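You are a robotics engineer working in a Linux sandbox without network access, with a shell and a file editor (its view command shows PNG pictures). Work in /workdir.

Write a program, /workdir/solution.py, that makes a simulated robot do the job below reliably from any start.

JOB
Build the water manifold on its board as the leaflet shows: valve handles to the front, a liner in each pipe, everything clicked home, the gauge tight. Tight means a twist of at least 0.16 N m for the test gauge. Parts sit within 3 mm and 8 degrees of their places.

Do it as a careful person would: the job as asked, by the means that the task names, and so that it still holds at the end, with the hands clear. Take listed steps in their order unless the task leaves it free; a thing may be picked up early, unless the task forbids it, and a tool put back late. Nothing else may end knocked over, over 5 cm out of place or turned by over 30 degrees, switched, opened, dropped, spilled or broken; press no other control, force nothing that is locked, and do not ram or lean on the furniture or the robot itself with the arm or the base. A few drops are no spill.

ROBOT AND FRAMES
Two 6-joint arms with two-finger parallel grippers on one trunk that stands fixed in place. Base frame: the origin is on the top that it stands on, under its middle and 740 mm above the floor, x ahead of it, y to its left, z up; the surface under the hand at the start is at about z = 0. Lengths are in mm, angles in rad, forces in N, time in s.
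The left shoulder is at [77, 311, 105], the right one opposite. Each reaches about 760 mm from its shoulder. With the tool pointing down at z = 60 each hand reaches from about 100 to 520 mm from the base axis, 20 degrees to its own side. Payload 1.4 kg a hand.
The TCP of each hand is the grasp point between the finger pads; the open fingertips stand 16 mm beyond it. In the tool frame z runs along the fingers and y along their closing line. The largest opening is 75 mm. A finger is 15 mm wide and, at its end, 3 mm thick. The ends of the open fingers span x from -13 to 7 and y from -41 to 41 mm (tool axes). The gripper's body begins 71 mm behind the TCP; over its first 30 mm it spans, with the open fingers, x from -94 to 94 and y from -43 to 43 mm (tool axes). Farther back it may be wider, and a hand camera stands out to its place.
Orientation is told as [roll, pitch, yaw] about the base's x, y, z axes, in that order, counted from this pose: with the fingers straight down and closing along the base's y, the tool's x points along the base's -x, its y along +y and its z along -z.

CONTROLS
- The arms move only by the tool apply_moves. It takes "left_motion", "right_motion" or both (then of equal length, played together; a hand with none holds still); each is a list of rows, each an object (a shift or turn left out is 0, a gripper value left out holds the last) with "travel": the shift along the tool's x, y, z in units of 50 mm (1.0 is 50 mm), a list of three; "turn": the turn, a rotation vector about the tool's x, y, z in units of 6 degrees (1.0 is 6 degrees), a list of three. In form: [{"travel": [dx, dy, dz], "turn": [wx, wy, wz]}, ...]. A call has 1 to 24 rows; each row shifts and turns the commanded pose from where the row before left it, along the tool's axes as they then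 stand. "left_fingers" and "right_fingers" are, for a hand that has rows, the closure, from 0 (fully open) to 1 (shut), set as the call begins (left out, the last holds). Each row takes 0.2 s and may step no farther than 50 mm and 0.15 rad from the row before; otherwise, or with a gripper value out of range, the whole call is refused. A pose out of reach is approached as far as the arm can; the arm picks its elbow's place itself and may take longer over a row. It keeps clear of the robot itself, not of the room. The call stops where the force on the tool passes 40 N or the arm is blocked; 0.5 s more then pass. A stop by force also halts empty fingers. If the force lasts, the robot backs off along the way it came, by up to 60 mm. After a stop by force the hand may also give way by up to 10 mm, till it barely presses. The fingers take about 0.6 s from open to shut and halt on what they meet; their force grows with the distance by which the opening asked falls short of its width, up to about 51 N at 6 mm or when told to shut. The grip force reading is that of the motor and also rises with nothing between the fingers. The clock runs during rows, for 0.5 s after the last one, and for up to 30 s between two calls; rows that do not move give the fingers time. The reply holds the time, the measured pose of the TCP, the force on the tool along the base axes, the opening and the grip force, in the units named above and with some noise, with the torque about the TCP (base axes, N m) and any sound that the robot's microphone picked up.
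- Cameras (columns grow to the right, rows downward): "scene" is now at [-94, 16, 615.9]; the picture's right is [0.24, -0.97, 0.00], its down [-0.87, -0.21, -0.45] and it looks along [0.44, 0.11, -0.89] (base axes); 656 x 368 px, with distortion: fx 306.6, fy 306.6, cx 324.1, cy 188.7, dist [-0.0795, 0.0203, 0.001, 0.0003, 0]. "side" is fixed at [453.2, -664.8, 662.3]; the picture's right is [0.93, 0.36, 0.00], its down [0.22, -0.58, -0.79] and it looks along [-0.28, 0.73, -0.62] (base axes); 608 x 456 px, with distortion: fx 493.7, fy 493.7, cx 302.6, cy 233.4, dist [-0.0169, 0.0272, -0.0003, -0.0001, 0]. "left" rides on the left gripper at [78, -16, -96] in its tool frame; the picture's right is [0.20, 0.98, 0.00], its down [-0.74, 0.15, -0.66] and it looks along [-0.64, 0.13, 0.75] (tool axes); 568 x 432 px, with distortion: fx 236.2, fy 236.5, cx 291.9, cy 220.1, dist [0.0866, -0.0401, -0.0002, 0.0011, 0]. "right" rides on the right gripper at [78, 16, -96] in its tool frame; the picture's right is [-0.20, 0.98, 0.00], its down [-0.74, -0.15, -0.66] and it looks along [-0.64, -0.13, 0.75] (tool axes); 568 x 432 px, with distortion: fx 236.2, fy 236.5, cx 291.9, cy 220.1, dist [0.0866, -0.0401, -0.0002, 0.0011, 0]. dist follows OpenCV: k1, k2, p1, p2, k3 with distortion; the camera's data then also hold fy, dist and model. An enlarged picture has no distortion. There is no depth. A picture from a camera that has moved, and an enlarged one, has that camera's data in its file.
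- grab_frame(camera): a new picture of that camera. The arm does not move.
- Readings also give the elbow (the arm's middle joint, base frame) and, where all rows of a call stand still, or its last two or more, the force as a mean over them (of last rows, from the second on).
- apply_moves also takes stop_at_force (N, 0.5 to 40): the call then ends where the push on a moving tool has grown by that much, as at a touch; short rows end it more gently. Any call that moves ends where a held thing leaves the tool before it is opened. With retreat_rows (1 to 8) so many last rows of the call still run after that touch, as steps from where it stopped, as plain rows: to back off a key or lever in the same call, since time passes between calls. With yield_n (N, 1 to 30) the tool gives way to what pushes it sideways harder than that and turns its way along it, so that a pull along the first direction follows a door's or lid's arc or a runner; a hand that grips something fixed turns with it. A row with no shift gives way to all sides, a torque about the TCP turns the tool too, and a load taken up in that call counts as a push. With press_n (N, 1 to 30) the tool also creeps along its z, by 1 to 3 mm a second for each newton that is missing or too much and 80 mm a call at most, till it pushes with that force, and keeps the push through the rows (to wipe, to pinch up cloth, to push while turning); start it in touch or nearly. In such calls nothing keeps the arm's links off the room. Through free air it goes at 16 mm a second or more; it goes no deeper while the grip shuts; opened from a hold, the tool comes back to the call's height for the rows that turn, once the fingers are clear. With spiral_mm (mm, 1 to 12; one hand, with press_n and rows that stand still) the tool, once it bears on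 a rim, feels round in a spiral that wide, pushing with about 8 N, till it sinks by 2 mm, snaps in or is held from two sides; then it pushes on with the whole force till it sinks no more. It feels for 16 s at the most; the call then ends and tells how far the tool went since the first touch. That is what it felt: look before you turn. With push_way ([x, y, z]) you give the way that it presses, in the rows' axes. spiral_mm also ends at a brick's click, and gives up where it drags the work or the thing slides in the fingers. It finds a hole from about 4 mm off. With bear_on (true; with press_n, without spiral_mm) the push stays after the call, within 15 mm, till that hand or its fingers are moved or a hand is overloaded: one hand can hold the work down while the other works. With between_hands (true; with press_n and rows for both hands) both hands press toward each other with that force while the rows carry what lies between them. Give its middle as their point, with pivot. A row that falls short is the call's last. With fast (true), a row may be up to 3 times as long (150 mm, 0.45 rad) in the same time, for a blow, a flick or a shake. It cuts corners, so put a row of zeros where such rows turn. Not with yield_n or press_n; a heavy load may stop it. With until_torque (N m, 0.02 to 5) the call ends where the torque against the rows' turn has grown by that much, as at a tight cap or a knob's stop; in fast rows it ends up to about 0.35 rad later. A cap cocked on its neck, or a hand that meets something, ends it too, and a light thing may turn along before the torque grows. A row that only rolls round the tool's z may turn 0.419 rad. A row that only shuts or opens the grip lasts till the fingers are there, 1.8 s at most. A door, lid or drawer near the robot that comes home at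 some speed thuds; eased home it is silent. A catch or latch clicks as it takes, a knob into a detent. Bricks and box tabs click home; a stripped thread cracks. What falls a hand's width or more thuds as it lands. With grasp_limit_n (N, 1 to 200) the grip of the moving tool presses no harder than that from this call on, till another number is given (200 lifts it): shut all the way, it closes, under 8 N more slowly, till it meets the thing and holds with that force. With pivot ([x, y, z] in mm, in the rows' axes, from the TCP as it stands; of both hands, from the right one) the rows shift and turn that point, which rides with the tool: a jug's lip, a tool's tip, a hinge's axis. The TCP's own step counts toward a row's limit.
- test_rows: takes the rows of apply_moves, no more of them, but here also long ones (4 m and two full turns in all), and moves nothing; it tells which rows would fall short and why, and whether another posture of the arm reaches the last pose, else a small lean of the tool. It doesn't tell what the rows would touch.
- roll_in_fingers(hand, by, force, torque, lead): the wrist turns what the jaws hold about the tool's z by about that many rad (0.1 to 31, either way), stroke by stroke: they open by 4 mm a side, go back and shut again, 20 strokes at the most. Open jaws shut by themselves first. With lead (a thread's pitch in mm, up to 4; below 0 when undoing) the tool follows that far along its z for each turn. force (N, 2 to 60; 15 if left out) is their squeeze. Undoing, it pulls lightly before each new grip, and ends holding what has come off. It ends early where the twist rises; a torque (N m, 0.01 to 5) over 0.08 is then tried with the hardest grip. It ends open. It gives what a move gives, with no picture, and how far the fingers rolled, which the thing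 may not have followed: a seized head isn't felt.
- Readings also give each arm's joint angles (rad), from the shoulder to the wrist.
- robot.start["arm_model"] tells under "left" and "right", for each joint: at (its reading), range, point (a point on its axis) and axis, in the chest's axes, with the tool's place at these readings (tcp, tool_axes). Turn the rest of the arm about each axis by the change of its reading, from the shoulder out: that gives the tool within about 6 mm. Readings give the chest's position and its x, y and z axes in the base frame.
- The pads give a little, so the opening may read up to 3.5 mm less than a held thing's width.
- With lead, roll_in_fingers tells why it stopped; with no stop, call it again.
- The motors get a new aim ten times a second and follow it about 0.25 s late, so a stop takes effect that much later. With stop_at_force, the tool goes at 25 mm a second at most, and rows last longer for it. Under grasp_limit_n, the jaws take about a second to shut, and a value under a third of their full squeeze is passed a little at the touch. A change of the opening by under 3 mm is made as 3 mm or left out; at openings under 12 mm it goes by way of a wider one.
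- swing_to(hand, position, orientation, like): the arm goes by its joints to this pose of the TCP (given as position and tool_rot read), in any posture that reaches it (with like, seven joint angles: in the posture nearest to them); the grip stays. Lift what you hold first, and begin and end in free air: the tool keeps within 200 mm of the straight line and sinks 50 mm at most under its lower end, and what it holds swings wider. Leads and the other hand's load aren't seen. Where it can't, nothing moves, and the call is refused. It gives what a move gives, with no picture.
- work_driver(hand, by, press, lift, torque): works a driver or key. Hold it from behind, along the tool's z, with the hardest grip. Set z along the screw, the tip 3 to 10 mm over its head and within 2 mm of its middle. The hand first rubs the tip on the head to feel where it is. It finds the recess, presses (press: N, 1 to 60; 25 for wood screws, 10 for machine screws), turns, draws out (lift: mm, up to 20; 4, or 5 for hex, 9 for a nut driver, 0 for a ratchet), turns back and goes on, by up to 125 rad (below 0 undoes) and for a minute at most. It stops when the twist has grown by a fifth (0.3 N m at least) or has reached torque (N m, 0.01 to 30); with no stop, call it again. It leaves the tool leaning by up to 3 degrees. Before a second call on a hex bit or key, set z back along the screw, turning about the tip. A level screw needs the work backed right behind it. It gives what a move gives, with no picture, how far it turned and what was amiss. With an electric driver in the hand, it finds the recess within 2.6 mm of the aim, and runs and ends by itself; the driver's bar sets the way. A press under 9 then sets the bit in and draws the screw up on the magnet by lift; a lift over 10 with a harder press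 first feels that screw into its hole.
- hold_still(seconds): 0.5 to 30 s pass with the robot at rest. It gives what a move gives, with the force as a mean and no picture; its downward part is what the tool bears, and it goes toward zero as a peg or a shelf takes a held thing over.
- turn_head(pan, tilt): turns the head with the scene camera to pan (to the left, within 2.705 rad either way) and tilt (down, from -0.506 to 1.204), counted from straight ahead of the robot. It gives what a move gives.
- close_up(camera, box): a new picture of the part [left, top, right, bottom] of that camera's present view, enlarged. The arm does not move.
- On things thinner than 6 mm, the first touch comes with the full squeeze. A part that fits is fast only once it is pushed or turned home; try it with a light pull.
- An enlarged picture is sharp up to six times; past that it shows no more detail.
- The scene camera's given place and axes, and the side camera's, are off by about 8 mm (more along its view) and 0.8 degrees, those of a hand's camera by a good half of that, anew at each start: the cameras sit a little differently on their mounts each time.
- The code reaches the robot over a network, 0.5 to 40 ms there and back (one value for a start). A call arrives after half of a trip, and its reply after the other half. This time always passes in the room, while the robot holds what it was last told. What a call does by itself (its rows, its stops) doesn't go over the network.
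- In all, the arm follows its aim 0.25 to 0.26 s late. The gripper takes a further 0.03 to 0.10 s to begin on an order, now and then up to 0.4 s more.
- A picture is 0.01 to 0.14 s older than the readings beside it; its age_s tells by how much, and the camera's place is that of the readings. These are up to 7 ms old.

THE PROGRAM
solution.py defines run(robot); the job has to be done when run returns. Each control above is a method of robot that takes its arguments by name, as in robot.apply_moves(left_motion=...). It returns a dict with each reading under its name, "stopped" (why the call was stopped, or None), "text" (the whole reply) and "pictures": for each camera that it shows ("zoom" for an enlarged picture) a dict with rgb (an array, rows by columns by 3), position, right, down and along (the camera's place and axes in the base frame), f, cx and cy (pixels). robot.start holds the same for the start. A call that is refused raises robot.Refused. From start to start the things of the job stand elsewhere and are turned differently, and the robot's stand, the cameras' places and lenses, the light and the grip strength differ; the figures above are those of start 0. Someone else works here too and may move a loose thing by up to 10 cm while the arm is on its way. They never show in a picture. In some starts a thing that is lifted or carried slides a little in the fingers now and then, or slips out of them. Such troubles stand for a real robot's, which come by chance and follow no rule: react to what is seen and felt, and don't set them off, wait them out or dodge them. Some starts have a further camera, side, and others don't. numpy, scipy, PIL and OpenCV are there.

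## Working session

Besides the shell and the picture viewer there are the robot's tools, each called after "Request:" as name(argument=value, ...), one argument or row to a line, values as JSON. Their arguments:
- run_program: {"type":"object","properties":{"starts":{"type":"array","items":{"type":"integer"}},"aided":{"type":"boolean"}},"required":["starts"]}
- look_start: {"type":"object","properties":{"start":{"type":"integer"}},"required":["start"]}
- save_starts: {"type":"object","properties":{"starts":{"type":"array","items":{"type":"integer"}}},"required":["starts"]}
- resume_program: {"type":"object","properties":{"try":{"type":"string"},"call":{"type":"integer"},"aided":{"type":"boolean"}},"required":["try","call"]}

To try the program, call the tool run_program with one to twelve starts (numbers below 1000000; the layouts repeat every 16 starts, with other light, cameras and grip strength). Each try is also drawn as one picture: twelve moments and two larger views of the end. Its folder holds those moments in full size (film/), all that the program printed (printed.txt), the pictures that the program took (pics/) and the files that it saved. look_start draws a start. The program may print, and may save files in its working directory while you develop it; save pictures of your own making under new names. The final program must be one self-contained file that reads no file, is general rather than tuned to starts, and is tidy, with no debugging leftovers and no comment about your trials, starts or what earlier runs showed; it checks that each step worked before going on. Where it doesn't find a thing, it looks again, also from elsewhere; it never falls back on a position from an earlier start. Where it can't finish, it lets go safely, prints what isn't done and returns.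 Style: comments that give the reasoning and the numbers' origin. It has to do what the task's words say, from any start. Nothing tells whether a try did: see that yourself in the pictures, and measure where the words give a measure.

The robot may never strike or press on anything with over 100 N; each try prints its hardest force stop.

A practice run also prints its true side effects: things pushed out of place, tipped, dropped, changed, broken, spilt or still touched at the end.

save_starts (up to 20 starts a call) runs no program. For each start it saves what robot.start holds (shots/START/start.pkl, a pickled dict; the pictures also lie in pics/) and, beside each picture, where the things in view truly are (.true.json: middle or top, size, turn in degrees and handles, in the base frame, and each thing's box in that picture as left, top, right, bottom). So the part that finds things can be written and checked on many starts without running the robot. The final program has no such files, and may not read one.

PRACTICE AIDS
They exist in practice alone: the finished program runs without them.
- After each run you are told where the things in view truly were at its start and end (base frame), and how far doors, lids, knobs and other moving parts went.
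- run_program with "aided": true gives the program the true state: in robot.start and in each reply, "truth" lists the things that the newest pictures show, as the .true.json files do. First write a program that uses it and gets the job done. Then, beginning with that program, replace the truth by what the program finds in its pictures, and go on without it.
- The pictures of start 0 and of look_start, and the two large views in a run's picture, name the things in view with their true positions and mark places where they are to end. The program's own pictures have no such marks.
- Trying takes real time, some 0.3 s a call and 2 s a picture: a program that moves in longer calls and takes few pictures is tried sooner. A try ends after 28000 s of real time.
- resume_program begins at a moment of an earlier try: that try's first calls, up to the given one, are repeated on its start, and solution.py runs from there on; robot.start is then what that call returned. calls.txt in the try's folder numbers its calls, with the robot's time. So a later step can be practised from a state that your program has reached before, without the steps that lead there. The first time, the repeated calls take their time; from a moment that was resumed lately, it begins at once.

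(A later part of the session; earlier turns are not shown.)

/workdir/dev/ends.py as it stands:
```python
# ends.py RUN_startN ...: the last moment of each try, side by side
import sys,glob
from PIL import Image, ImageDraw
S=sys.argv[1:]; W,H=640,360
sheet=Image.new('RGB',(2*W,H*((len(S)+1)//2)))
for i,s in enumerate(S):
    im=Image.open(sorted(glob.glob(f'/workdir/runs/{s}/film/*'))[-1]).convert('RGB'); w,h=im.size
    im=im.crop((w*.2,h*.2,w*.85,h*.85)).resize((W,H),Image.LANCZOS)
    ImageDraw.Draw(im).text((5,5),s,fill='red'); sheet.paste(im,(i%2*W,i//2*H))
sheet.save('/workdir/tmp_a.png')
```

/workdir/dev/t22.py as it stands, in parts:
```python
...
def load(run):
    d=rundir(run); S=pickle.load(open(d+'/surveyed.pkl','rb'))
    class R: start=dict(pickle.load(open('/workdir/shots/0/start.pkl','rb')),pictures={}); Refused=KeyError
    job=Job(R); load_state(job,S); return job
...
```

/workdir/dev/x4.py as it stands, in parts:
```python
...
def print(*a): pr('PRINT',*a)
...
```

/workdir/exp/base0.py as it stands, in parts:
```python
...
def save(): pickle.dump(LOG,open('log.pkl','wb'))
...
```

Request:
run_program(
  starts=[239,240,241,242,243,244,245,246],
)

```text
start 239: the program ran to its end; ended at 1116 s after 831 calls; force stops 0; side effects: none; picture: runs/064_start239/film.png
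truly, at the start (base frame, mm): brass manifold bar middle [368.0, -61.0, 26.0], turned -82.0 degrees; pipe liner middle [285.0, -327.0, 18.0], turned -90.0 degrees; pipe liner middle [285.0, -369.0, 18.0], turned -90.0 degrees; pipe liner middle [285.0, -411.0, 18.0], turned -90.0 degrees; pipe liner middle [285.0, -453.0, 18.0], turned -90.0 degrees; saddle clamp middle [441.0, 279.0, 9.0], turned -90.0 degrees; saddle clamp middle [376.0, 217.0, 9.0], turned -106.0 degrees; test gauge middle [390.0, 365.0, 31.0], turned -90.0 degrees; red ball valve middle [271.0, 307.0, 33.0], turned -69.0 degrees; blue ball valve middle [131.0, 240.0, 33.0], turned -65.0 degrees; white ball valve middle [323.0, 160.0, 33.0], turned -82.0 degrees; orange ball valve middle [143.0, 296.0, 33.0], turned -67.0 degrees; red pipe length middle [360.0, -369.0, 48.0], turned -90.0 degrees; blue pipe length middle [360.0, -453.0, 48.0], turned -90.0 degrees; white pipe length middle [360.0, -327.0, 48.0], turned -90.0 degrees; orange pipe length middle [360.0, -411.0, 48.0], turned -90.0 degrees
truly, at the end (base frame, mm): brass manifold bar middle [255.0, -55.0, 56.0], turned -90.0 degrees; pipe liner middle [255.0, -3.0, 182.0], turned -31.0 degrees; pipe liner middle [255.0, -59.0, 182.0], turned -29.0 degrees; pipe liner middle [255.0, -115.0, 182.0], turned -12.0 degrees; pipe liner middle [255.0, -171.0, 182.0], turned -32.0 degrees; saddle clamp middle [255.0, -218.0, 65.0], turned 90.0 degrees; saddle clamp middle [255.0, 108.0, 65.0], turned -90.0 degrees; test gauge middle [255.0, 57.0, 81.0], turned -149.0 degrees; red ball valve middle [249.0, -3.0, 94.0], turned -91.0 degrees; blue ball valve middle [249.0, -59.0, 94.0], turned -90.0 degrees; white ball valve middle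 [249.0, -115.0, 94.0], turned -90.0 degrees; orange ball valve middle [249.0, -171.0, 94.0], turned -88.0 degrees; red pipe length middle [255.0, -3.0, 148.0], turned 59.0 degrees; blue pipe length middle [255.0, -59.0, 148.0], turned 16.0 degrees; white pipe length middle [255.0, -115.0, 148.0], turned -60.0 degrees; orange pipe length middle [255.0, -171.0, 148.0], turned -43.0 degrees
Trying again: the gauge slipped out of the fingers.
The manifold is built.

start 240: the program ran to its end; ended at 1048 s after 813 calls; force stops 0; side effects: none; picture: runs/064_start240/film.png
truly, at the start (base frame, mm): brass manifold bar middle [364.0, 159.0, 26.0], turned -93.0 degrees; pipe liner middle [285.0, -127.0, 18.0], turned -90.0 degrees; pipe liner middle [285.0, -169.0, 18.0], turned -90.0 degrees; pipe liner middle [285.0, -211.0, 18.0], turned -90.0 degrees; pipe liner middle [285.0, -253.0, 18.0], turned -90.0 degrees; saddle clamp middle [401.0, 497.0, 9.0], turned -92.0 degrees; saddle clamp middle [385.0, 432.0, 9.0], turned -81.0 degrees; test gauge middle [390.0, 565.0, 31.0], turned -90.0 degrees; red ball valve middle [264.0, 380.0, 33.0], turned -116.0 degrees; blue ball valve middle [109.0, 454.0, 33.0], turned -70.0 degrees; white ball valve middle [277.0, 471.0, 33.0], turned -81.0 degrees; orange ball valve middle [161.0, 371.0, 33.0], turned -114.0 degrees; red pipe length middle [360.0, -169.0, 48.0], turned -90.0 degrees; blue pipe length middle [360.0, -253.0, 48.0], turned -90.0 degrees; white pipe length middle [360.0, -127.0, 48.0], turned -90.0 degrees; orange pipe length middle [360.0, -211.0, 48.0], turned -90.0 degrees
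truly, at the end (base frame, mm): brass manifold bar middle [255.0, 145.0, 56.0], turned -90.0 degrees; pipe liner middle [255.0, 198.0, 182.0], turned -53.0 degrees; pipe liner middle [255.0, 142.0, 182.0], turned -79.0 degrees; pipe liner middle [255.0, 85.0, 182.0], turned -85.0 degrees; pipe liner middle [255.0, 30.0, 182.0], turned -45.0 degrees; saddle clamp middle [255.0, 308.0, 65.0], turned -90.0 degrees; saddle clamp middle [255.0, -18.0, 65.0], turned -90.0 degrees; test gauge middle [255.0, 257.0, 81.0], turned 179.0 degrees; red ball valve middle [249.0, 197.0, 94.0], turned -91.0 degrees; blue ball valve middle [249.0, 141.0, 94.0], turned -90.0 degrees; white ball valve middle [249.0, 85.0, 94.0], turned -89.0 degrees; orange ball valve middle [249.0, 29.0, 94.0], turned -90.0 degrees; red pipe length middle [255.0, 197.0, 148.0], turned -46.0 degrees; blue pipe length middle [255.0, 141.0, 148.0], turned -29.0 degrees; white pipe length middle [255.0, 85.0, 148.0], turned -60.0 degrees; orange pipe length middle [255.0, 29.0, 148.0], turned -45.0 degrees
The manifold is built.

start 241: the program ran to its end; ended at 1094 s after 831 calls; force stops 0; side effects: none; picture: runs/064_start241/film.png
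truly, at the start (base frame, mm): brass manifold bar middle [374.0, 98.0, 26.0], turned -106.0 degrees; pipe liner middle [285.0, -127.0, 18.0], turned -90.0 degrees; pipe liner middle [286.0, -169.0, 18.0], turned -85.0 degrees; pipe liner middle [285.0, -211.0, 18.0], turned -90.0 degrees; pipe liner middle [285.0, -254.0, 18.0], turned -80.0 degrees; saddle clamp middle [400.0, 493.0, 9.0], turned -60.0 degrees; saddle clamp middle [385.0, 385.0, 9.0], turned -62.0 degrees; test gauge middle [390.0, 565.0, 31.0], turned -90.0 degrees; red ball valve middle [293.0, 539.0, 33.0], turned -118.0 degrees; blue ball valve middle [210.0, 585.0, 33.0], turned -87.0 degrees; white ball valve middle [254.0, 422.0, 33.0], turned -113.0 degrees; orange ball valve middle [183.0, 507.0, 33.0], turned -75.0 degrees; red pipe length middle [360.0, -169.0, 48.0], turned -90.0 degrees; blue pipe length middle [360.0, -253.0, 48.0], turned -90.0 degrees; white pipe length middle [360.0, -127.0, 48.0], turned -90.0 degrees; orange pipe length middle [360.0, -211.0, 48.0], turned -90.0 degrees
truly, at the end (base frame, mm): brass manifold bar middle [255.0, 145.0, 56.0], turned -90.0 degrees; pipe liner middle [255.0, 197.0, 182.0], turned -61.0 degrees; pipe liner middle [255.0, 141.0, 182.0], turned -75.0 degrees; pipe liner middle [255.0, 86.0, 182.0], turned -76.0 degrees; pipe liner middle [254.0, 29.0, 182.0], turned -34.0 degrees; saddle clamp middle [255.0, 308.0, 65.0], turned -90.0 degrees; saddle clamp middle [255.0, -18.0, 65.0], turned -90.0 degrees; test gauge middle [255.0, 257.0, 81.0], turned -180.0 degrees; red ball valve middle [249.0, 197.0, 94.0], turned -90.0 degrees; blue ball valve middle [249.0, 141.0, 94.0], turned -89.0 degrees; white ball valve middle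 [249.0, 85.0, 94.0], turned -89.0 degrees; orange ball valve middle [249.0, 29.0, 94.0], turned -89.0 degrees; red pipe length middle [255.0, 197.0, 148.0], turned -60.0 degrees; blue pipe length middle [255.0, 141.0, 148.0], turned -44.0 degrees; white pipe length middle [255.0, 85.0, 148.0], turned -59.0 degrees; orange pipe length middle [255.0, 29.0, 148.0], turned -45.0 degrees
Trying again: the fingers did not close on the second clamp.
The manifold is built.

start 242: the program ran to its end; ended at 1022 s after 782 calls; force stops 0; side effects: none; picture: runs/064_start242/film.png
truly, at the start (base frame, mm): brass manifold bar middle [354.0, 253.0, 26.0], turned -79.0 degrees; pipe liner middle [285.0, -77.0, 18.0], turned -90.0 degrees; pipe liner middle [285.0, -119.0, 18.0], turned -90.0 degrees; pipe liner middle [285.0, -161.0, 18.0], turned -90.0 degrees; pipe liner middle [285.0, -203.0, 18.0], turned -90.0 degrees; saddle clamp middle [266.0, 497.0, 9.0], turned -100.0 degrees; saddle clamp middle [372.0, 489.0, 9.0], turned -55.0 degrees; test gauge middle [390.0, 615.0, 31.0], turned -90.0 degrees; red ball valve middle [301.0, 551.0, 33.0], turned -70.0 degrees; blue ball valve middle [151.0, 536.0, 33.0], turned -126.0 degrees; white ball valve middle [192.0, 432.0, 33.0], turned -115.0 degrees; orange ball valve middle [121.0, 447.0, 33.0], turned -128.0 degrees; red pipe length middle [360.0, -119.0, 48.0], turned -90.0 degrees; blue pipe length middle [360.0, -203.0, 48.0], turned -90.0 degrees; white pipe length middle [360.0, -77.0, 48.0], turned -90.0 degrees; orange pipe length middle [360.0, -161.0, 48.0], turned -90.0 degrees
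truly, at the end (base frame, mm): brass manifold bar middle [255.0, 195.0, 56.0], turned -90.0 degrees; pipe liner middle [255.0, 247.0, 182.0], turned -45.0 degrees; pipe liner middle [255.0, 191.0, 182.0], turned -59.0 degrees; pipe liner middle [255.0, 135.0, 182.0], turned -76.0 degrees; pipe liner middle [255.0, 79.0, 182.0], turned -91.0 degrees; saddle clamp middle [255.0, 358.0, 65.0], turned -90.0 degrees; saddle clamp middle [255.0, 32.0, 65.0], turned -90.0 degrees; test gauge middle [255.0, 307.0, 81.0], turned 150.0 degrees; red ball valve middle [249.0, 247.0, 94.0], turned -90.0 degrees; blue ball valve middle [249.0, 191.0, 94.0], turned -90.0 degrees; white ball valve middle [249.0, 135.0, 94.0], turned -89.0 degrees; orange ball valve middle [249.0, 79.0, 94.0], turned -90.0 degrees; red pipe length middle [255.0, 247.0, 148.0], turned -45.0 degrees; blue pipe length middle [255.0, 191.0, 148.0], turned -30.0 degrees; white pipe length middle [255.0, 135.0, 148.0], turned -90.0 degrees; orange pipe length middle [255.0, 79.0, 148.0], turned -61.0 degrees
Trying again: the fingers did not close on the second clamp.
The manifold is built.

start 243: the program ran to its end; ended at 1040 s after 766 calls; force stops 0; side effects: none; picture: runs/064_start243/film.png
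truly, at the start (base frame, mm): brass manifold bar middle [385.0, 190.0, 26.0], turned -99.0 degrees; pipe liner middle [285.0, -127.0, 18.0], turned -90.0 degrees; pipe liner middle [285.0, -169.0, 18.0], turned -90.0 degrees; pipe liner middle [285.0, -211.0, 18.0], turned -90.0 degrees; pipe liner middle [285.0, -253.0, 18.0], turned -90.0 degrees; saddle clamp middle [406.0, 471.0, 9.0], turned -104.0 degrees; saddle clamp middle [425.0, 405.0, 9.0], turned -65.0 degrees; test gauge middle [390.0, 565.0, 31.0], turned -90.0 degrees; red ball valve middle [175.0, 423.0, 33.0], turned -70.0 degrees; blue ball valve middle [241.0, 544.0, 33.0], turned -58.0 degrees; white ball valve middle [267.0, 380.0, 33.0], turned -74.0 degrees; orange ball valve middle [286.0, 439.0, 33.0], turned -98.0 degrees; red pipe length middle [360.0, -169.0, 48.0], turned -90.0 degrees; blue pipe length middle [360.0, -253.0, 48.0], turned -90.0 degrees; white pipe length middle [360.0, -127.0, 48.0], turned -90.0 degrees; orange pipe length middle [360.0, -211.0, 48.0], turned -90.0 degrees
truly, at the end (base frame, mm): brass manifold bar middle [255.0, 145.0, 56.0], turned -90.0 degrees; pipe liner middle [255.0, 196.0, 182.0], turned -59.0 degrees; pipe liner middle [254.0, 140.0, 182.0], turned -75.0 degrees; pipe liner middle [255.0, 84.0, 182.0], turned -78.0 degrees; pipe liner middle [255.0, 28.0, 182.0], turned -44.0 degrees; saddle clamp middle [255.0, 308.0, 65.0], turned -90.0 degrees; saddle clamp middle [255.0, -18.0, 65.0], turned -90.0 degrees; test gauge middle [255.0, 257.0, 81.0], turned 179.0 degrees; red ball valve middle [249.0, 196.0, 94.0], turned -90.0 degrees; blue ball valve middle [249.0, 140.0, 94.0], turned -90.0 degrees; white ball valve middle [249.0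, 85.0, 94.0], turned -90.0 degrees; orange ball valve middle [249.0, 28.0, 94.0], turned -90.0 degrees; red pipe length middle [255.0, 196.0, 148.0], turned -59.0 degrees; blue pipe length middle [255.0, 140.0, 148.0], turned -44.0 degrees; white pipe length middle [255.0, 84.0, 148.0], turned -60.0 degrees; orange pipe length middle [255.0, 28.0, 148.0], turned -44.0 degrees
The manifold is built.

start 244: the program ran to its end; ended at 990 s after 774 calls; force stops 0; side effects: none; picture: runs/064_start244/film.png
truly, at the start (base frame, mm): brass manifold bar middle [403.0, 156.0, 26.0], turned -87.0 degrees; pipe liner middle [285.0, -127.0, 18.0], turned -90.0 degrees; pipe liner middle [285.0, -169.0, 18.0], turned -90.0 degrees; pipe liner middle [285.0, -211.0, 18.0], turned -90.0 degrees; pipe liner middle [285.0, -253.0, 18.0], turned -90.0 degrees; saddle clamp middle [261.0, 538.0, 9.0], turned -82.0 degrees; saddle clamp middle [313.0, 466.0, 9.0], turned -77.0 degrees; test gauge middle [390.0, 565.0, 31.0], turned -90.0 degrees; red ball valve middle [231.0, 417.0, 33.0], turned -111.0 degrees; blue ball valve middle [129.0, 567.0, 33.0], turned -81.0 degrees; white ball valve middle [293.0, 371.0, 33.0], turned -112.0 degrees; orange ball valve middle [134.0, 489.0, 33.0], turned -110.0 degrees; red pipe length middle [360.0, -169.0, 48.0], turned -90.0 degrees; blue pipe length middle [360.0, -253.0, 48.0], turned -90.0 degrees; white pipe length middle [360.0, -127.0, 48.0], turned -90.0 degrees; orange pipe length middle [360.0, -211.0, 48.0], turned -90.0 degrees
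truly, at the end (base frame, mm): brass manifold bar middle [255.0, 145.0, 56.0], turned -90.0 degrees; pipe liner middle [255.0, 197.0, 182.0], turned -61.0 degrees; pipe liner middle [255.0, 141.0, 182.0], turned -74.0 degrees; pipe liner middle [255.0, 84.0, 182.0], turned -81.0 degrees; pipe liner middle [255.0, 28.0, 182.0], turned -43.0 degrees; saddle clamp middle [255.0, 308.0, 65.0], turned -90.0 degrees; saddle clamp middle [255.0, -18.0, 65.0], turned -90.0 degrees; test gauge middle [255.0, 257.0, 81.0], turned 180.0 degrees; red ball valve middle [249.0, 197.0, 94.0], turned -89.0 degrees; blue ball valve middle [249.0, 141.0, 94.0], turned -89.0 degrees; white ball valve middle [249.0, 85.0, 94.0], turned -89.0 degrees; orange ball valve middle [249.0, 29.0, 94.0], turned -89.0 degrees; red pipe length middle [255.0, 197.0, 148.0], turned -44.0 degrees; blue pipe length middle [255.0, 141.0, 148.0], turned -44.0 degrees; white pipe length middle [255.0, 85.0, 148.0], turned -60.0 degrees; orange pipe length middle [255.0, 29.0, 148.0], turned -44.0 degrees
The manifold is built.

start 245: the program ran to its end; ended at 999 s after 743 calls; force stops 1, the hardest at 40 N; side effects: none; picture: runs/064_start245/film.png
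truly, at the start (base frame, mm): brass manifold bar middle [384.0, 190.0, 26.0], turned -98.0 degrees; pipe liner middle [285.0, -127.0, 18.0], turned -90.0 degrees; pipe liner middle [285.0, -169.0, 18.0], turned -90.0 degrees; pipe liner middle [285.0, -211.0, 18.0], turned -90.0 degrees; pipe liner middle [285.0, -253.0, 18.0], turned -90.0 degrees; saddle clamp middle [282.0, 461.0, 9.0], turned -63.0 degrees; saddle clamp middle [415.0, 403.0, 9.0], turned -103.0 degrees; test gauge middle [390.0, 565.0, 31.0], turned -90.0 degrees; red ball valve middle [306.0, 546.0, 33.0], turned -82.0 degrees; blue ball valve middle [225.0, 592.0, 33.0], turned -60.0 degrees; white ball valve middle [229.0, 362.0, 33.0], turned -90.0 degrees; orange ball valve middle [147.0, 418.0, 33.0], turned -56.0 degrees; red pipe length middle [360.0, -169.0, 48.0], turned -90.0 degrees; blue pipe length middle [360.0, -253.0, 48.0], turned -90.0 degrees; white pipe length middle [360.0, -127.0, 48.0], turned -90.0 degrees; orange pipe length middle [360.0, -211.0, 48.0], turned -90.0 degrees
truly, at the end (base frame, mm): brass manifold bar middle [255.0, 145.0, 56.0], turned -90.0 degrees; pipe liner middle [255.0, 197.0, 182.0], turned -59.0 degrees; pipe liner middle [255.0, 141.0, 182.0], turned -73.0 degrees; pipe liner middle [255.0, 85.0, 182.0], turned -77.0 degrees; pipe liner middle [255.0, 29.0, 182.0], turned -39.0 degrees; saddle clamp middle [255.0, -18.0, 65.0], turned -90.0 degrees; saddle clamp middle [255.0, 308.0, 65.0], turned -90.0 degrees; test gauge middle [255.0, 257.0, 81.0], turned 135.0 degrees; red ball valve middle [249.0, 197.0, 94.0], turned -90.0 degrees; blue ball valve middle [249.0, 141.0, 94.0], turned -90.0 degrees; white ball valve middle [249.0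, 85.0, 94.0], turned -90.0 degrees; orange ball valve middle [249.0, 29.0, 94.0], turned -90.0 degrees; red pipe length middle [255.0, 197.0, 148.0], turned -59.0 degrees; blue pipe length middle [255.0, 141.0, 148.0], turned -30.0 degrees; white pipe length middle [255.0, 85.0, 148.0], turned -45.0 degrees; orange pipe length middle [255.0, 29.0, 148.0], turned -45.0 degrees
The manifold is built.

start 246: the program ran to its end; ended at 1083 s after 827 calls; force stops 0; side effects: none; picture: runs/064_start246/film.png
truly, at the start (base frame, mm): brass manifold bar middle [362.0, 85.0, 26.0], turned -101.0 degrees; pipe liner middle [285.0, -127.0, 18.0], turned -90.0 degrees; pipe liner middle [285.0, -169.0, 18.0], turned -90.0 degrees; pipe liner middle [285.0, -211.0, 18.0], turned -90.0 degrees; pipe liner middle [285.0, -253.0, 18.0], turned -90.0 degrees; saddle clamp middle [384.0, 486.0, 9.0], turned -100.0 degrees; saddle clamp middle [252.0, 378.0, 9.0], turned -114.0 degrees; test gauge middle [390.0, 565.0, 31.0], turned -90.0 degrees; red ball valve middle [181.0, 402.0, 33.0], turned -92.0 degrees; blue ball valve middle [257.0, 526.0, 33.0], turned -121.0 degrees; white ball valve middle [387.0, 354.0, 33.0], turned -69.0 degrees; orange ball valve middle [174.0, 501.0, 33.0], turned -93.0 degrees; red pipe length middle [360.0, -169.0, 48.0], turned -90.0 degrees; blue pipe length middle [360.0, -253.0, 48.0], turned -90.0 degrees; white pipe length middle [360.0, -127.0, 48.0], turned -90.0 degrees; orange pipe length middle [360.0, -211.0, 48.0], turned -90.0 degrees
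truly, at the end (base frame, mm): brass manifold bar middle [255.0, 145.0, 56.0], turned -90.0 degrees; pipe liner middle [255.0, 197.0, 182.0], turned -60.0 degrees; pipe liner middle [255.0, 141.0, 182.0], turned -59.0 degrees; pipe liner middle [254.0, 85.0, 182.0], turned -76.0 degrees; pipe liner middle [254.0, 29.0, 182.0], turned -45.0 degrees; saddle clamp middle [255.0, 308.0, 65.0], turned -90.0 degrees; saddle clamp middle [255.0, -18.0, 65.0], turned -90.0 degrees; test gauge middle [255.0, 257.0, 81.0], turned 149.0 degrees; red ball valve middle [249.0, 197.0, 94.0], turned -90.0 degrees; blue ball valve middle [249.0, 141.0, 94.0], turned -89.0 degrees; white ball valve middle [249.0, 85.0, 94.0], turned -90.0 degrees; orange ball valve middle [249.0, 29.0, 94.0], turned -90.0 degrees; red pipe length middle [255.0, 197.0, 148.0], turned -45.0 degrees; blue pipe length middle [255.0, 141.0, 148.0], turned -44.0 degrees; white pipe length middle [255.0, 85.0, 148.0], turned -60.0 degrees; orange pipe length middle [254.0, 29.0, 148.0], turned -45.0 degrees
The manifold is built.
```

```bash
cd /workdir && python3 dev/ends.py 064_start239 064_start240 064_start241 064_start242 064_start243 064_start244 064_start245 064_start246; cmp solution.py clean_063.py && echo same
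```

```text
same
```

View /workdir/tmp_a.png

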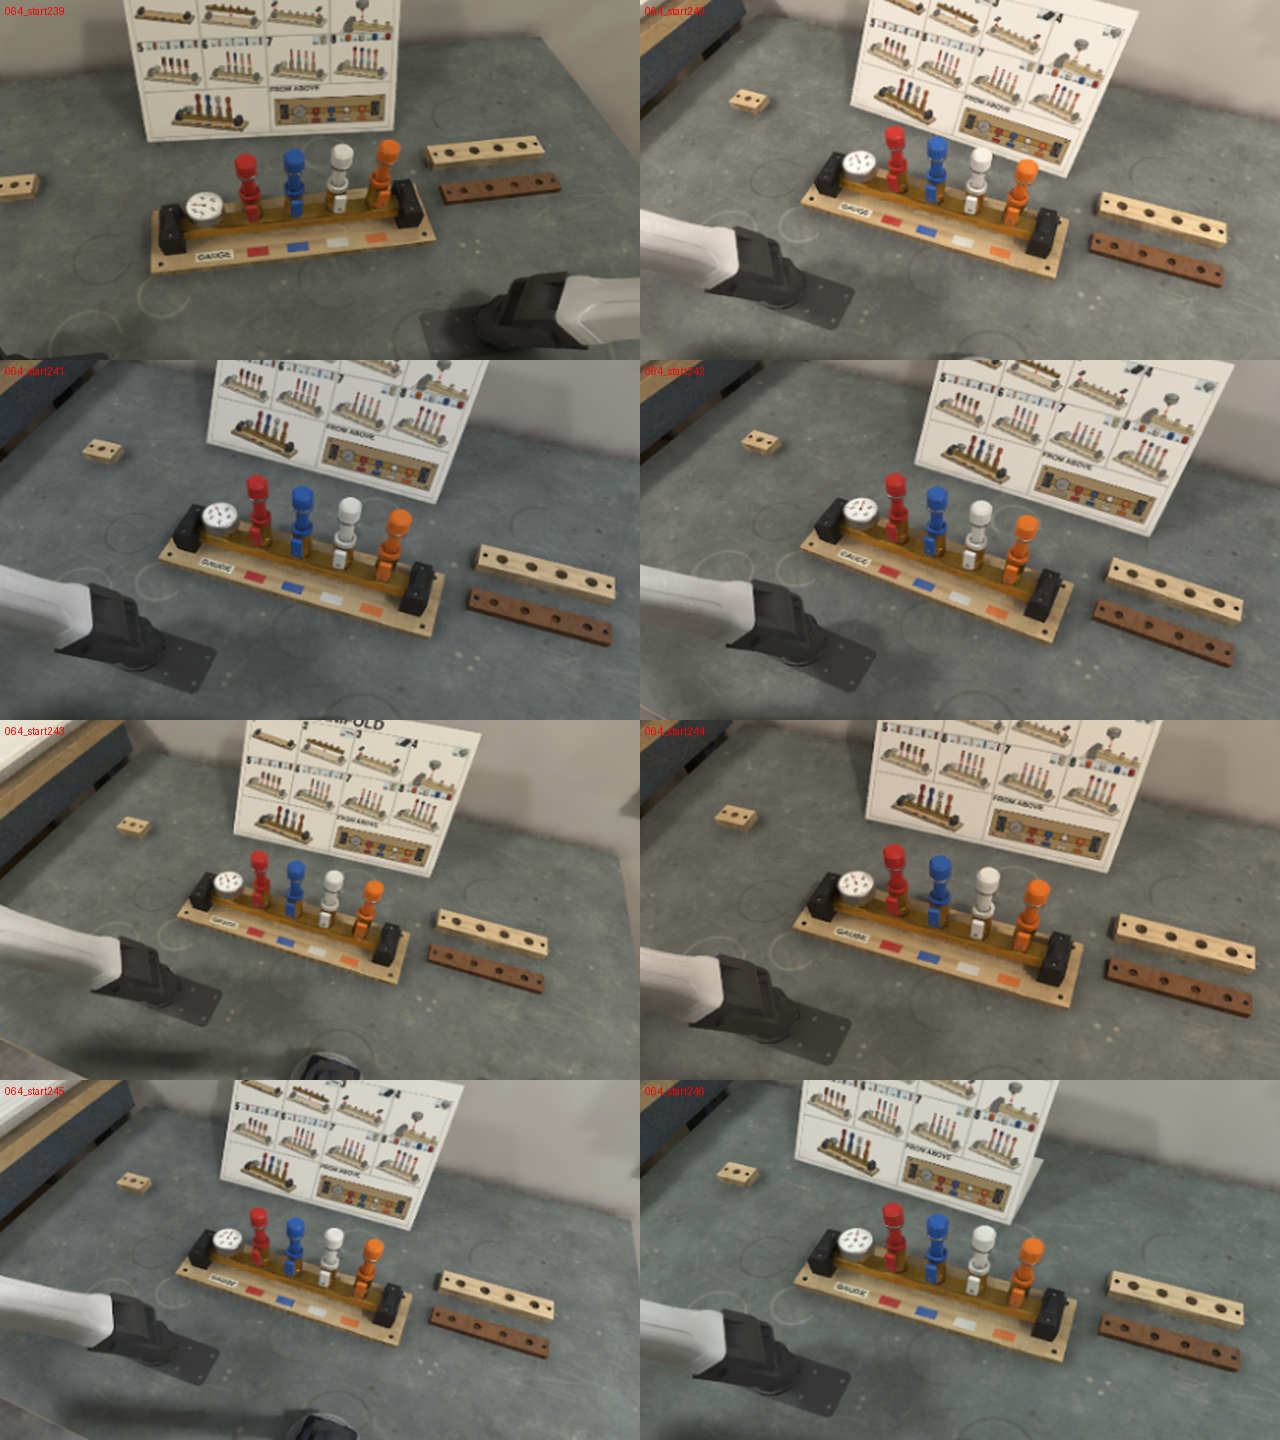

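```bash
cd /workdir && ls runs/063_start236/pics | head -8; ls runs/063_start236/pics | wc -l; python3 - <<'E'
import json,glob,numpy as np,os
for s in ('063_start234','063_start236'):
    print(s)
    for f in sorted(glob.glob(f'runs/{s}/pics/*.json'))[:62]:
        j=json.load(open(f))
        if 'left' in os.path.basename(f):
            p=np.round(j['position']); r=j['right']; print('  ',os.path.basename(f),p,'yaw %.0f'%np.degrees(np.arctan2(r[1],r[0])))
E
grep -n -v "apply_moves$\|grab_frame$\|close_up$\|turn_head$" runs/064_start245/calls.txt | head
```

```text
000_left.json
000_left.png
000_right.json
000_right.png
000_scene.json
000_scene.png
000_side.json
000_side.png
302
063_start234
   000_left.json [319. 280. 215.] yaw 102
   019_left.json [375. 228. 192.] yaw -1
   020_left.json [375. 228. 192.] yaw -1
   029_left.json [372. 227. 194.] yaw -1
   032_left.json [237. 218. 197.] yaw 12
   034_left.json [236. 216. 176.] yaw 12
   048_left.json [236. 217. 158.] yaw 12
   057_left.json [235. 215. 208.] yaw 12
   060_left.json [325. 474. 196.] yaw 81
   068_left.json [325. 476. 196.] yaw 81
   071_left.json [176. 294. 212.] yaw 102
   073_left.json [177. 291. 188.] yaw 102
   077_left.json [176. 291. 175.] yaw 102
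   091_left.json [176. 292. 200.] yaw 102
   094_left.json [372. 336. 190.] yaw 123
   102_left.json [374. 338. 190.] yaw 124
   104_left.json [167. -35. 208.] yaw 102
   107_left.json [165. -37. 186.] yaw 102
   115_left.json [165. -38. 175.] yaw 102
   130_left.json [165. -37. 197.] yaw 102
   133_left.json [327. 483. 176.] yaw 146
   140_left.json [318. 479. 175.] yaw 145
   143_left.json [188. 300. 231.] yaw 57
   146_left.json [186. 300. 208.] yaw 57
   151_left.json [187. 300. 197.] yaw 57
   224_left.json [256. 179. 232.] yaw -179
   227_left.json [101. 411. 195.] yaw 66
   234_left.json [ 95. 407. 228.] yaw 67
   236_left.json [166. 185. 257.] yaw 102
   238_left.json [174. 178. 240.] yaw 103
   246_left.json [175. 178. 228.] yaw 102
   258_left.json [170. 184. 252.] yaw 102
   260_left.json [ 75. 524. 196.] yaw 120
   268_left.json [ 70. 526. 232.] yaw 119
   270_left.json [170. 133. 259.] yaw 102
   275_left.json [176. 124. 240.] yaw 102
   281_left.json [177. 123. 228.] yaw 103
   294_left.json [173. 128. 255.] yaw 103
   296_left.json [203. 365. 194.] yaw 121
   304_left.json [202. 367. 231.] yaw 121
   306_left.json [168.  79. 259.] yaw 102
   310_left.json [175.  66. 242.] yaw 102
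   318_left.json [175.  66. 230.] yaw 102
   330_left.json [170.  75. 256.] yaw 102
   332_left.json [202. 540. 198.] yaw 65
   339_left.json [199. 535. 232.] yaw 67
   341_left.json [161.  31. 256.] yaw 101
   345_left.json [174.  10. 241.] yaw 102
   350_left.json [174.  11. 231.] yaw 102
   361_left.json [170.  21. 255.] yaw 102
   363_left.json [281. -75. 159.] yaw 39
063_start236
   000_left.json [319. 281. 215.] yaw 102
   019_left.json [365. 249. 193.] yaw 16
   020_left.json [365. 249. 193.] yaw 16
   029_left.json [368. 251. 198.] yaw 16
   031_left.json [243. 218. 204.] yaw 11
   034_left.json [241. 220. 181.] yaw 12
   043_left.json [243. 220. 164.] yaw 12
   052_left.json [242. 218. 214.] yaw 12
   055_left.json [192. 411. 199.] yaw 110
   063_left.json [193. 412. 200.] yaw 110
   065_left.json [181. 291. 214.] yaw 102
   068_left.json [179. 290. 192.] yaw 102
   073_left.json [179. 290. 178.] yaw 102
   087_left.json [177. 292. 201.] yaw 101
   090_left.json [310. 356. 196.] yaw 112
   098_left.json [310. 358. 199.] yaw 112
   100_left.json [174. -26. 208.] yaw 102
   104_left.json [178. -33. 188.] yaw 102
   109_left.json [180. -34. 178.] yaw 102
   124_left.json [176. -32. 199.] yaw 102
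   126_left.json [322. 596. 198.] yaw 57
   134_left.json [306. 587. 204.] yaw 58
   137_left.json [192. 300. 235.] yaw 57
   140_left.json [191. 301. 214.] yaw 57
   146_left.json [192. 301. 203.] yaw 57
   231_left.json [256. 179. 226.] yaw -179
   233_left.json [247. 516. 196.] yaw 107
   241_left.json [238. 508. 222.] yaw 105
   243_left.json [171. 186. 252.] yaw 101
   246_left.json [179. 180. 237.] yaw 101
   250_left.json [179. 180. 225.] yaw 101
   263_left.json [168. 186. 249.] yaw 101
   265_left.json [ 80. 563. 198.] yaw 97
   274_left.json [ 84. 561. 236.] yaw 96
   277_left.json [166. 129. 257.] yaw 102
   281_left.json [177. 124. 239.] yaw 103
   289_left.json [178. 124. 227.] yaw 103
   303_left.json [170. 130. 250.] yaw 103
   305_left.json [209. 367. 200.] yaw 91
   313_left.json [211. 369. 234.] yaw 90
   315_left.json [166.  82. 251.] yaw 102
   320_left.json [177.  69. 238.] yaw 102
   325_left.json [179.  69. 228.] yaw 102
   336_left.json [170.  78. 249.] yaw 102
   339_left.json [117. 294. 213.] yaw 148
   346_left.json [107. 268. 225.] yaw 157
   348_left.json [183.  -9. 253.] yaw 131
   352_left.json [200. -27. 235.] yaw 135
   359_left.json [200. -26. 227.] yaw 135
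   371_left.json [193. -17. 252.] yaw 135
   373_left.json [314. -49. 144.] yaw 25
243:243 378.5 s swing_to
```

View /workdir/runs/064_start245/film.png

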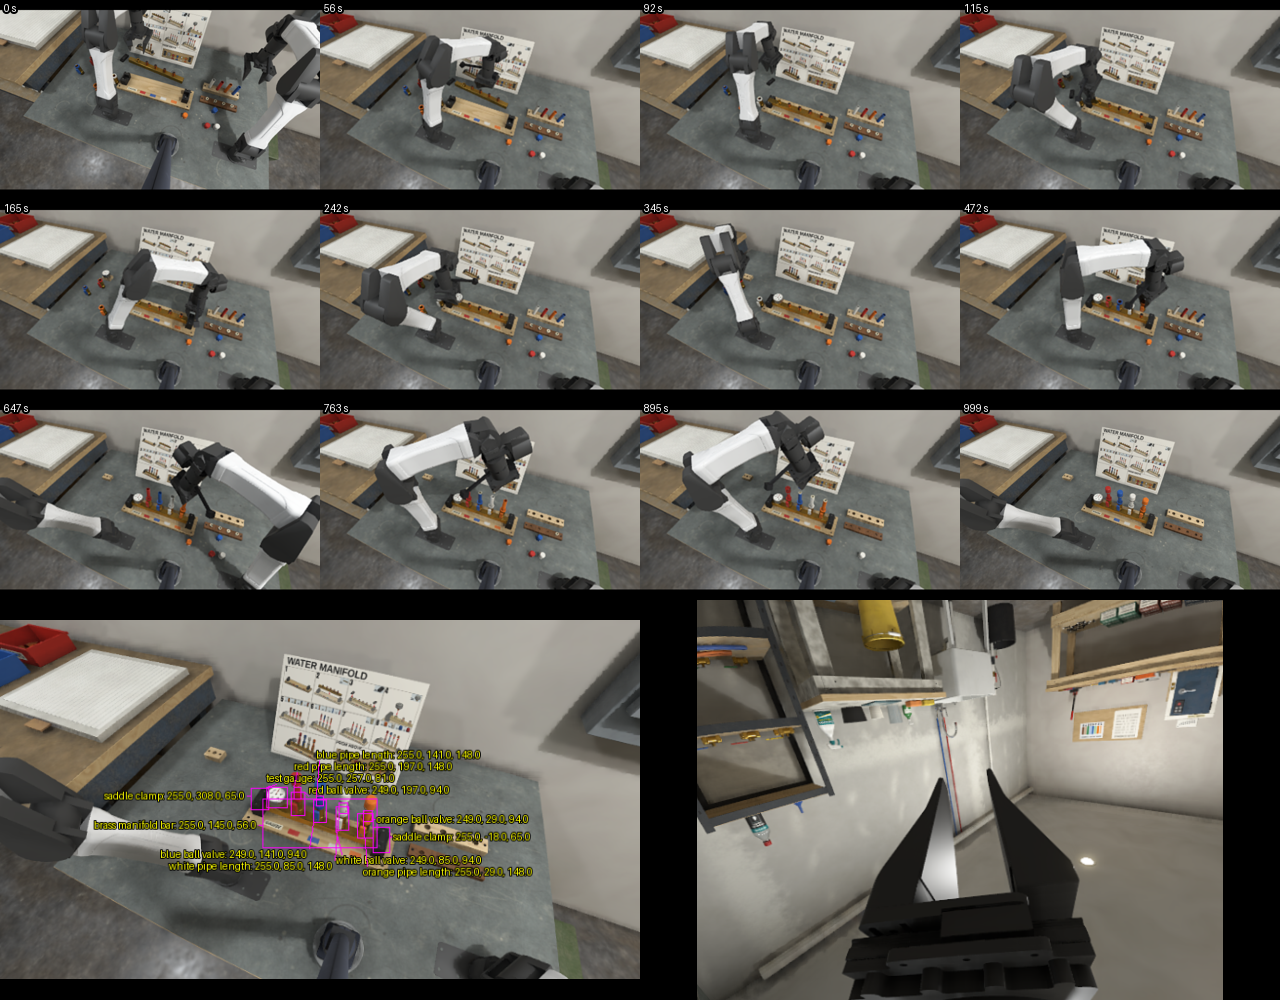

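```bash
cd /workdir && python3 - <<'E'
import json,glob,numpy as np,os
for s in ('064_start241','064_start242','064_start239'):
    print(s)
    for f in sorted(glob.glob(f'runs/{s}/pics/*.json')):
        b=os.path.basename(f)
        if 75<int(b[:3])<200:
            j=json.load(open(f)); p=np.round(j['position']).astype(int); print('  ',b[:-5],p.tolist(),end=';')
    print()
E
```

```text
064_start241
   077_left [173, 292, 182];   086_left [173, 293, 169];   102_left [173, 291, 195];   104_left [317, 335, 189];   114_left [318, 336, 190];   115_zoom [318, 336, 190];   117_left [312, 271, 190];   118_zoom [312, 271, 190];   127_left [312, 272, 193];   129_left [171, -41, 210];   132_left [169, -42, 191];   141_left [170, -42, 177];   155_left [169, -41, 199];   158_left [332, 495, 189];   165_left [311, 483, 171];   168_left [191, 295, 225];   171_left [188, 297, 202];   177_left [188, 298, 193];
064_start242
   076_left [183, 344, 180];   090_left [182, 343, 203];   093_left [315, 424, 196];   102_left [314, 427, 193];   103_zoom [314, 427, 194];   105_left [333, 388, 151];   106_zoom [333, 388, 151];   115_left [334, 384, 153];   117_left [142, 27, 172];   122_left [144, 26, 149];   130_left [146, 25, 138];   144_left [148, 23, 161];   146_left [457, 564, 201];   155_left [438, 547, 210];   158_left [198, 258, 233];   161_left [197, 258, 212];   168_left [198, 258, 204];
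064_start239
   078_left [177, 92, 189];   084_left [178, 90, 176];   098_left [180, 90, 202];   100_left [353, 261, 189];   108_left [355, 261, 187];   111_left [104, 6, 157];   132_right [94, -153, 193];   140_right [95, -151, 197];   142_right [175, -197, 211];   144_right [178, -198, 184];   152_right [178, -198, 172];   164_right [177, -198, 201];   170_left [320, 325, 198];   182_left [317, 326, 196];   183_zoom [317, 326, 196];   191_left [316, 327, 213];   193_left [200, 116, 230];   195_left [202, 117, 212];
```

```bash
cd /workdir && python3 - <<'E'
from PIL import Image, ImageDraw
L=[('064_start241',n) for n in ('104_left','114_left','117_left')]+[('064_start242',n) for n in ('093_left','102_left','105_left')]+[('064_start239',n) for n in ('170_left','182_left','191_left')]
W,H=426,324; sh=Image.new('RGB',(3*W,3*H))
for i,(s,n) in enumerate(L):
    im=Image.open(f'runs/{s}/pics/{n}.png').convert('RGB').resize((W,H),Image.LANCZOS); ImageDraw.Draw(im).text((4,4),s+' '+n,fill='red'); sh.paste(im,(i%3*W,i//3*H))
sh.save('tmp_b.png')
E
```

```text
(no output)
```

View /workdir/tmp_b.png

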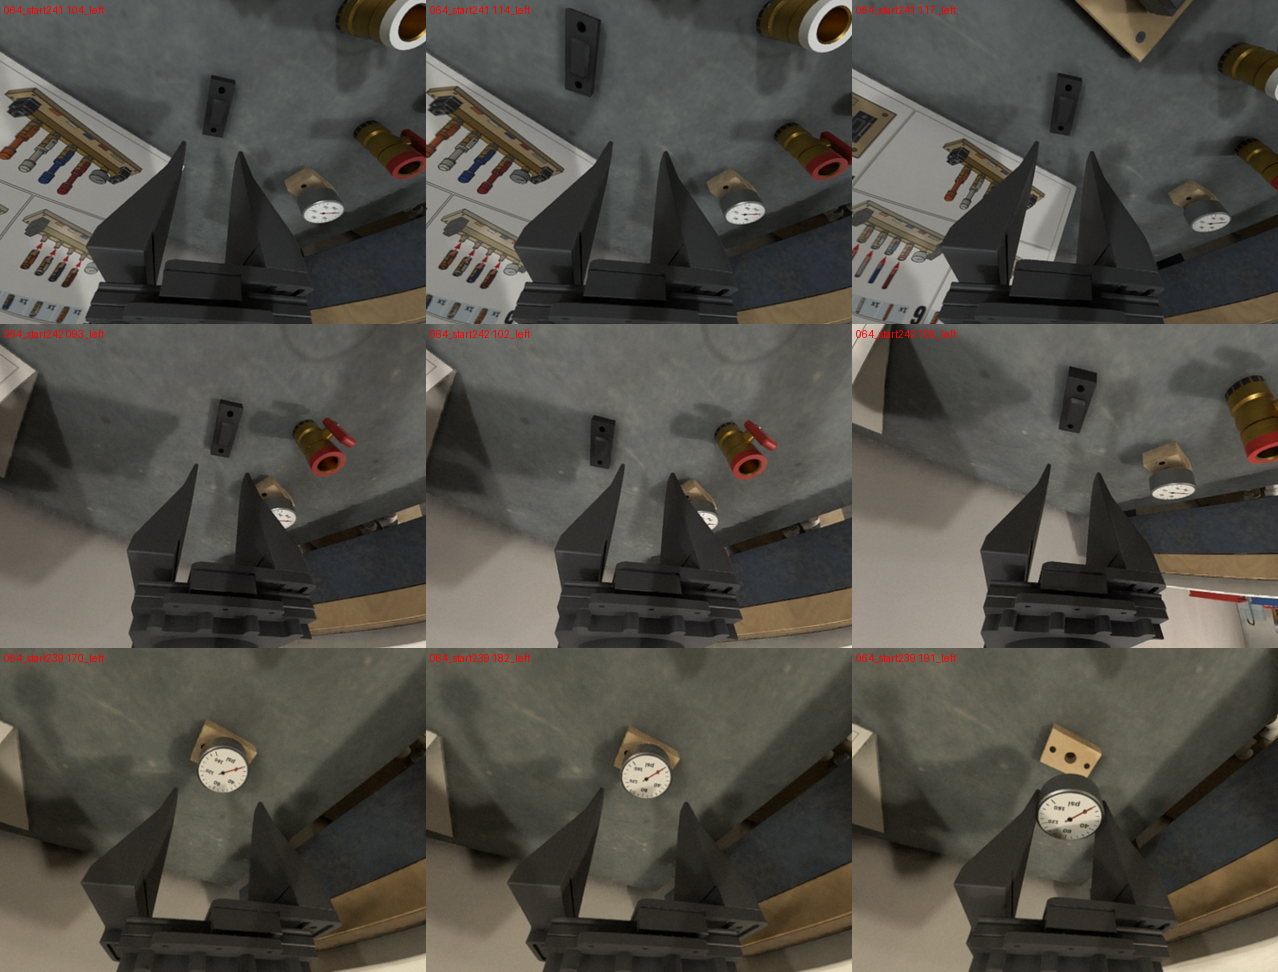

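```bash
cd /workdir && cmp solution.py runs/064_start246/solution.py && echo "same as the tried file"; grep -n "^import\|^from" solution.py; echo ---; grep -n -i "open(\|pickle\|truth\|aided\|imwrite\|\.save(\|TODO\|debug\|trial\|start [0-9]\|earlier run\|practice" solution.py; echo ---; grep -n "print(" solution.py; python3 -m pyflakes solution.py 2>/dev/null | head; sed -n 1,30p solution.py
```

```text
same as the tried file
8:from collections import namedtuple
9:from copy import copy
10:from itertools import groupby, islice
12:import cv2
13:import numpy as np
14:from scipy.sparse.csgraph import dijkstra
15:from scipy.spatial import ConvexHull
---
---
2537:                print(f'Trying again: {trouble}.')
2595:            print(f'While clearing up: {trouble}.')
2603:        print(f'Stopping: {trouble}.')
2607:    print('Not fitted: ' + ', '.join(left) + '.' if left else 'The manifold is built.')
"""Builds the water manifold of the leaflet with two soft arms.

The arms' readings are off by more than the parts' fits allow, so every move that matters is
aimed by sight. One Kalman filter holds the poses of all things together with the errors of the
arms and of the camera mounts; each picture refines it by matching the edges of simple models.
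Lengths are in mm, angles in rad, forces in N.
"""
from collections import namedtuple
from copy import copy
from itertools import groupby, islice

import cv2
import numpy as np
from scipy.sparse.csgraph import dijkstra
from scipy.spatial import ConvexHull

UP = np.array([0.0, 0.0, 1.0])
DEG = np.pi / 180


class Trouble(Exception):
    """A step that cannot be finished."""


class Slip(Trouble):
    """A part has left the fingers."""


# ---------------------------------------------------------------------------------------------
# Poses, as 4 x 4 matrices
```

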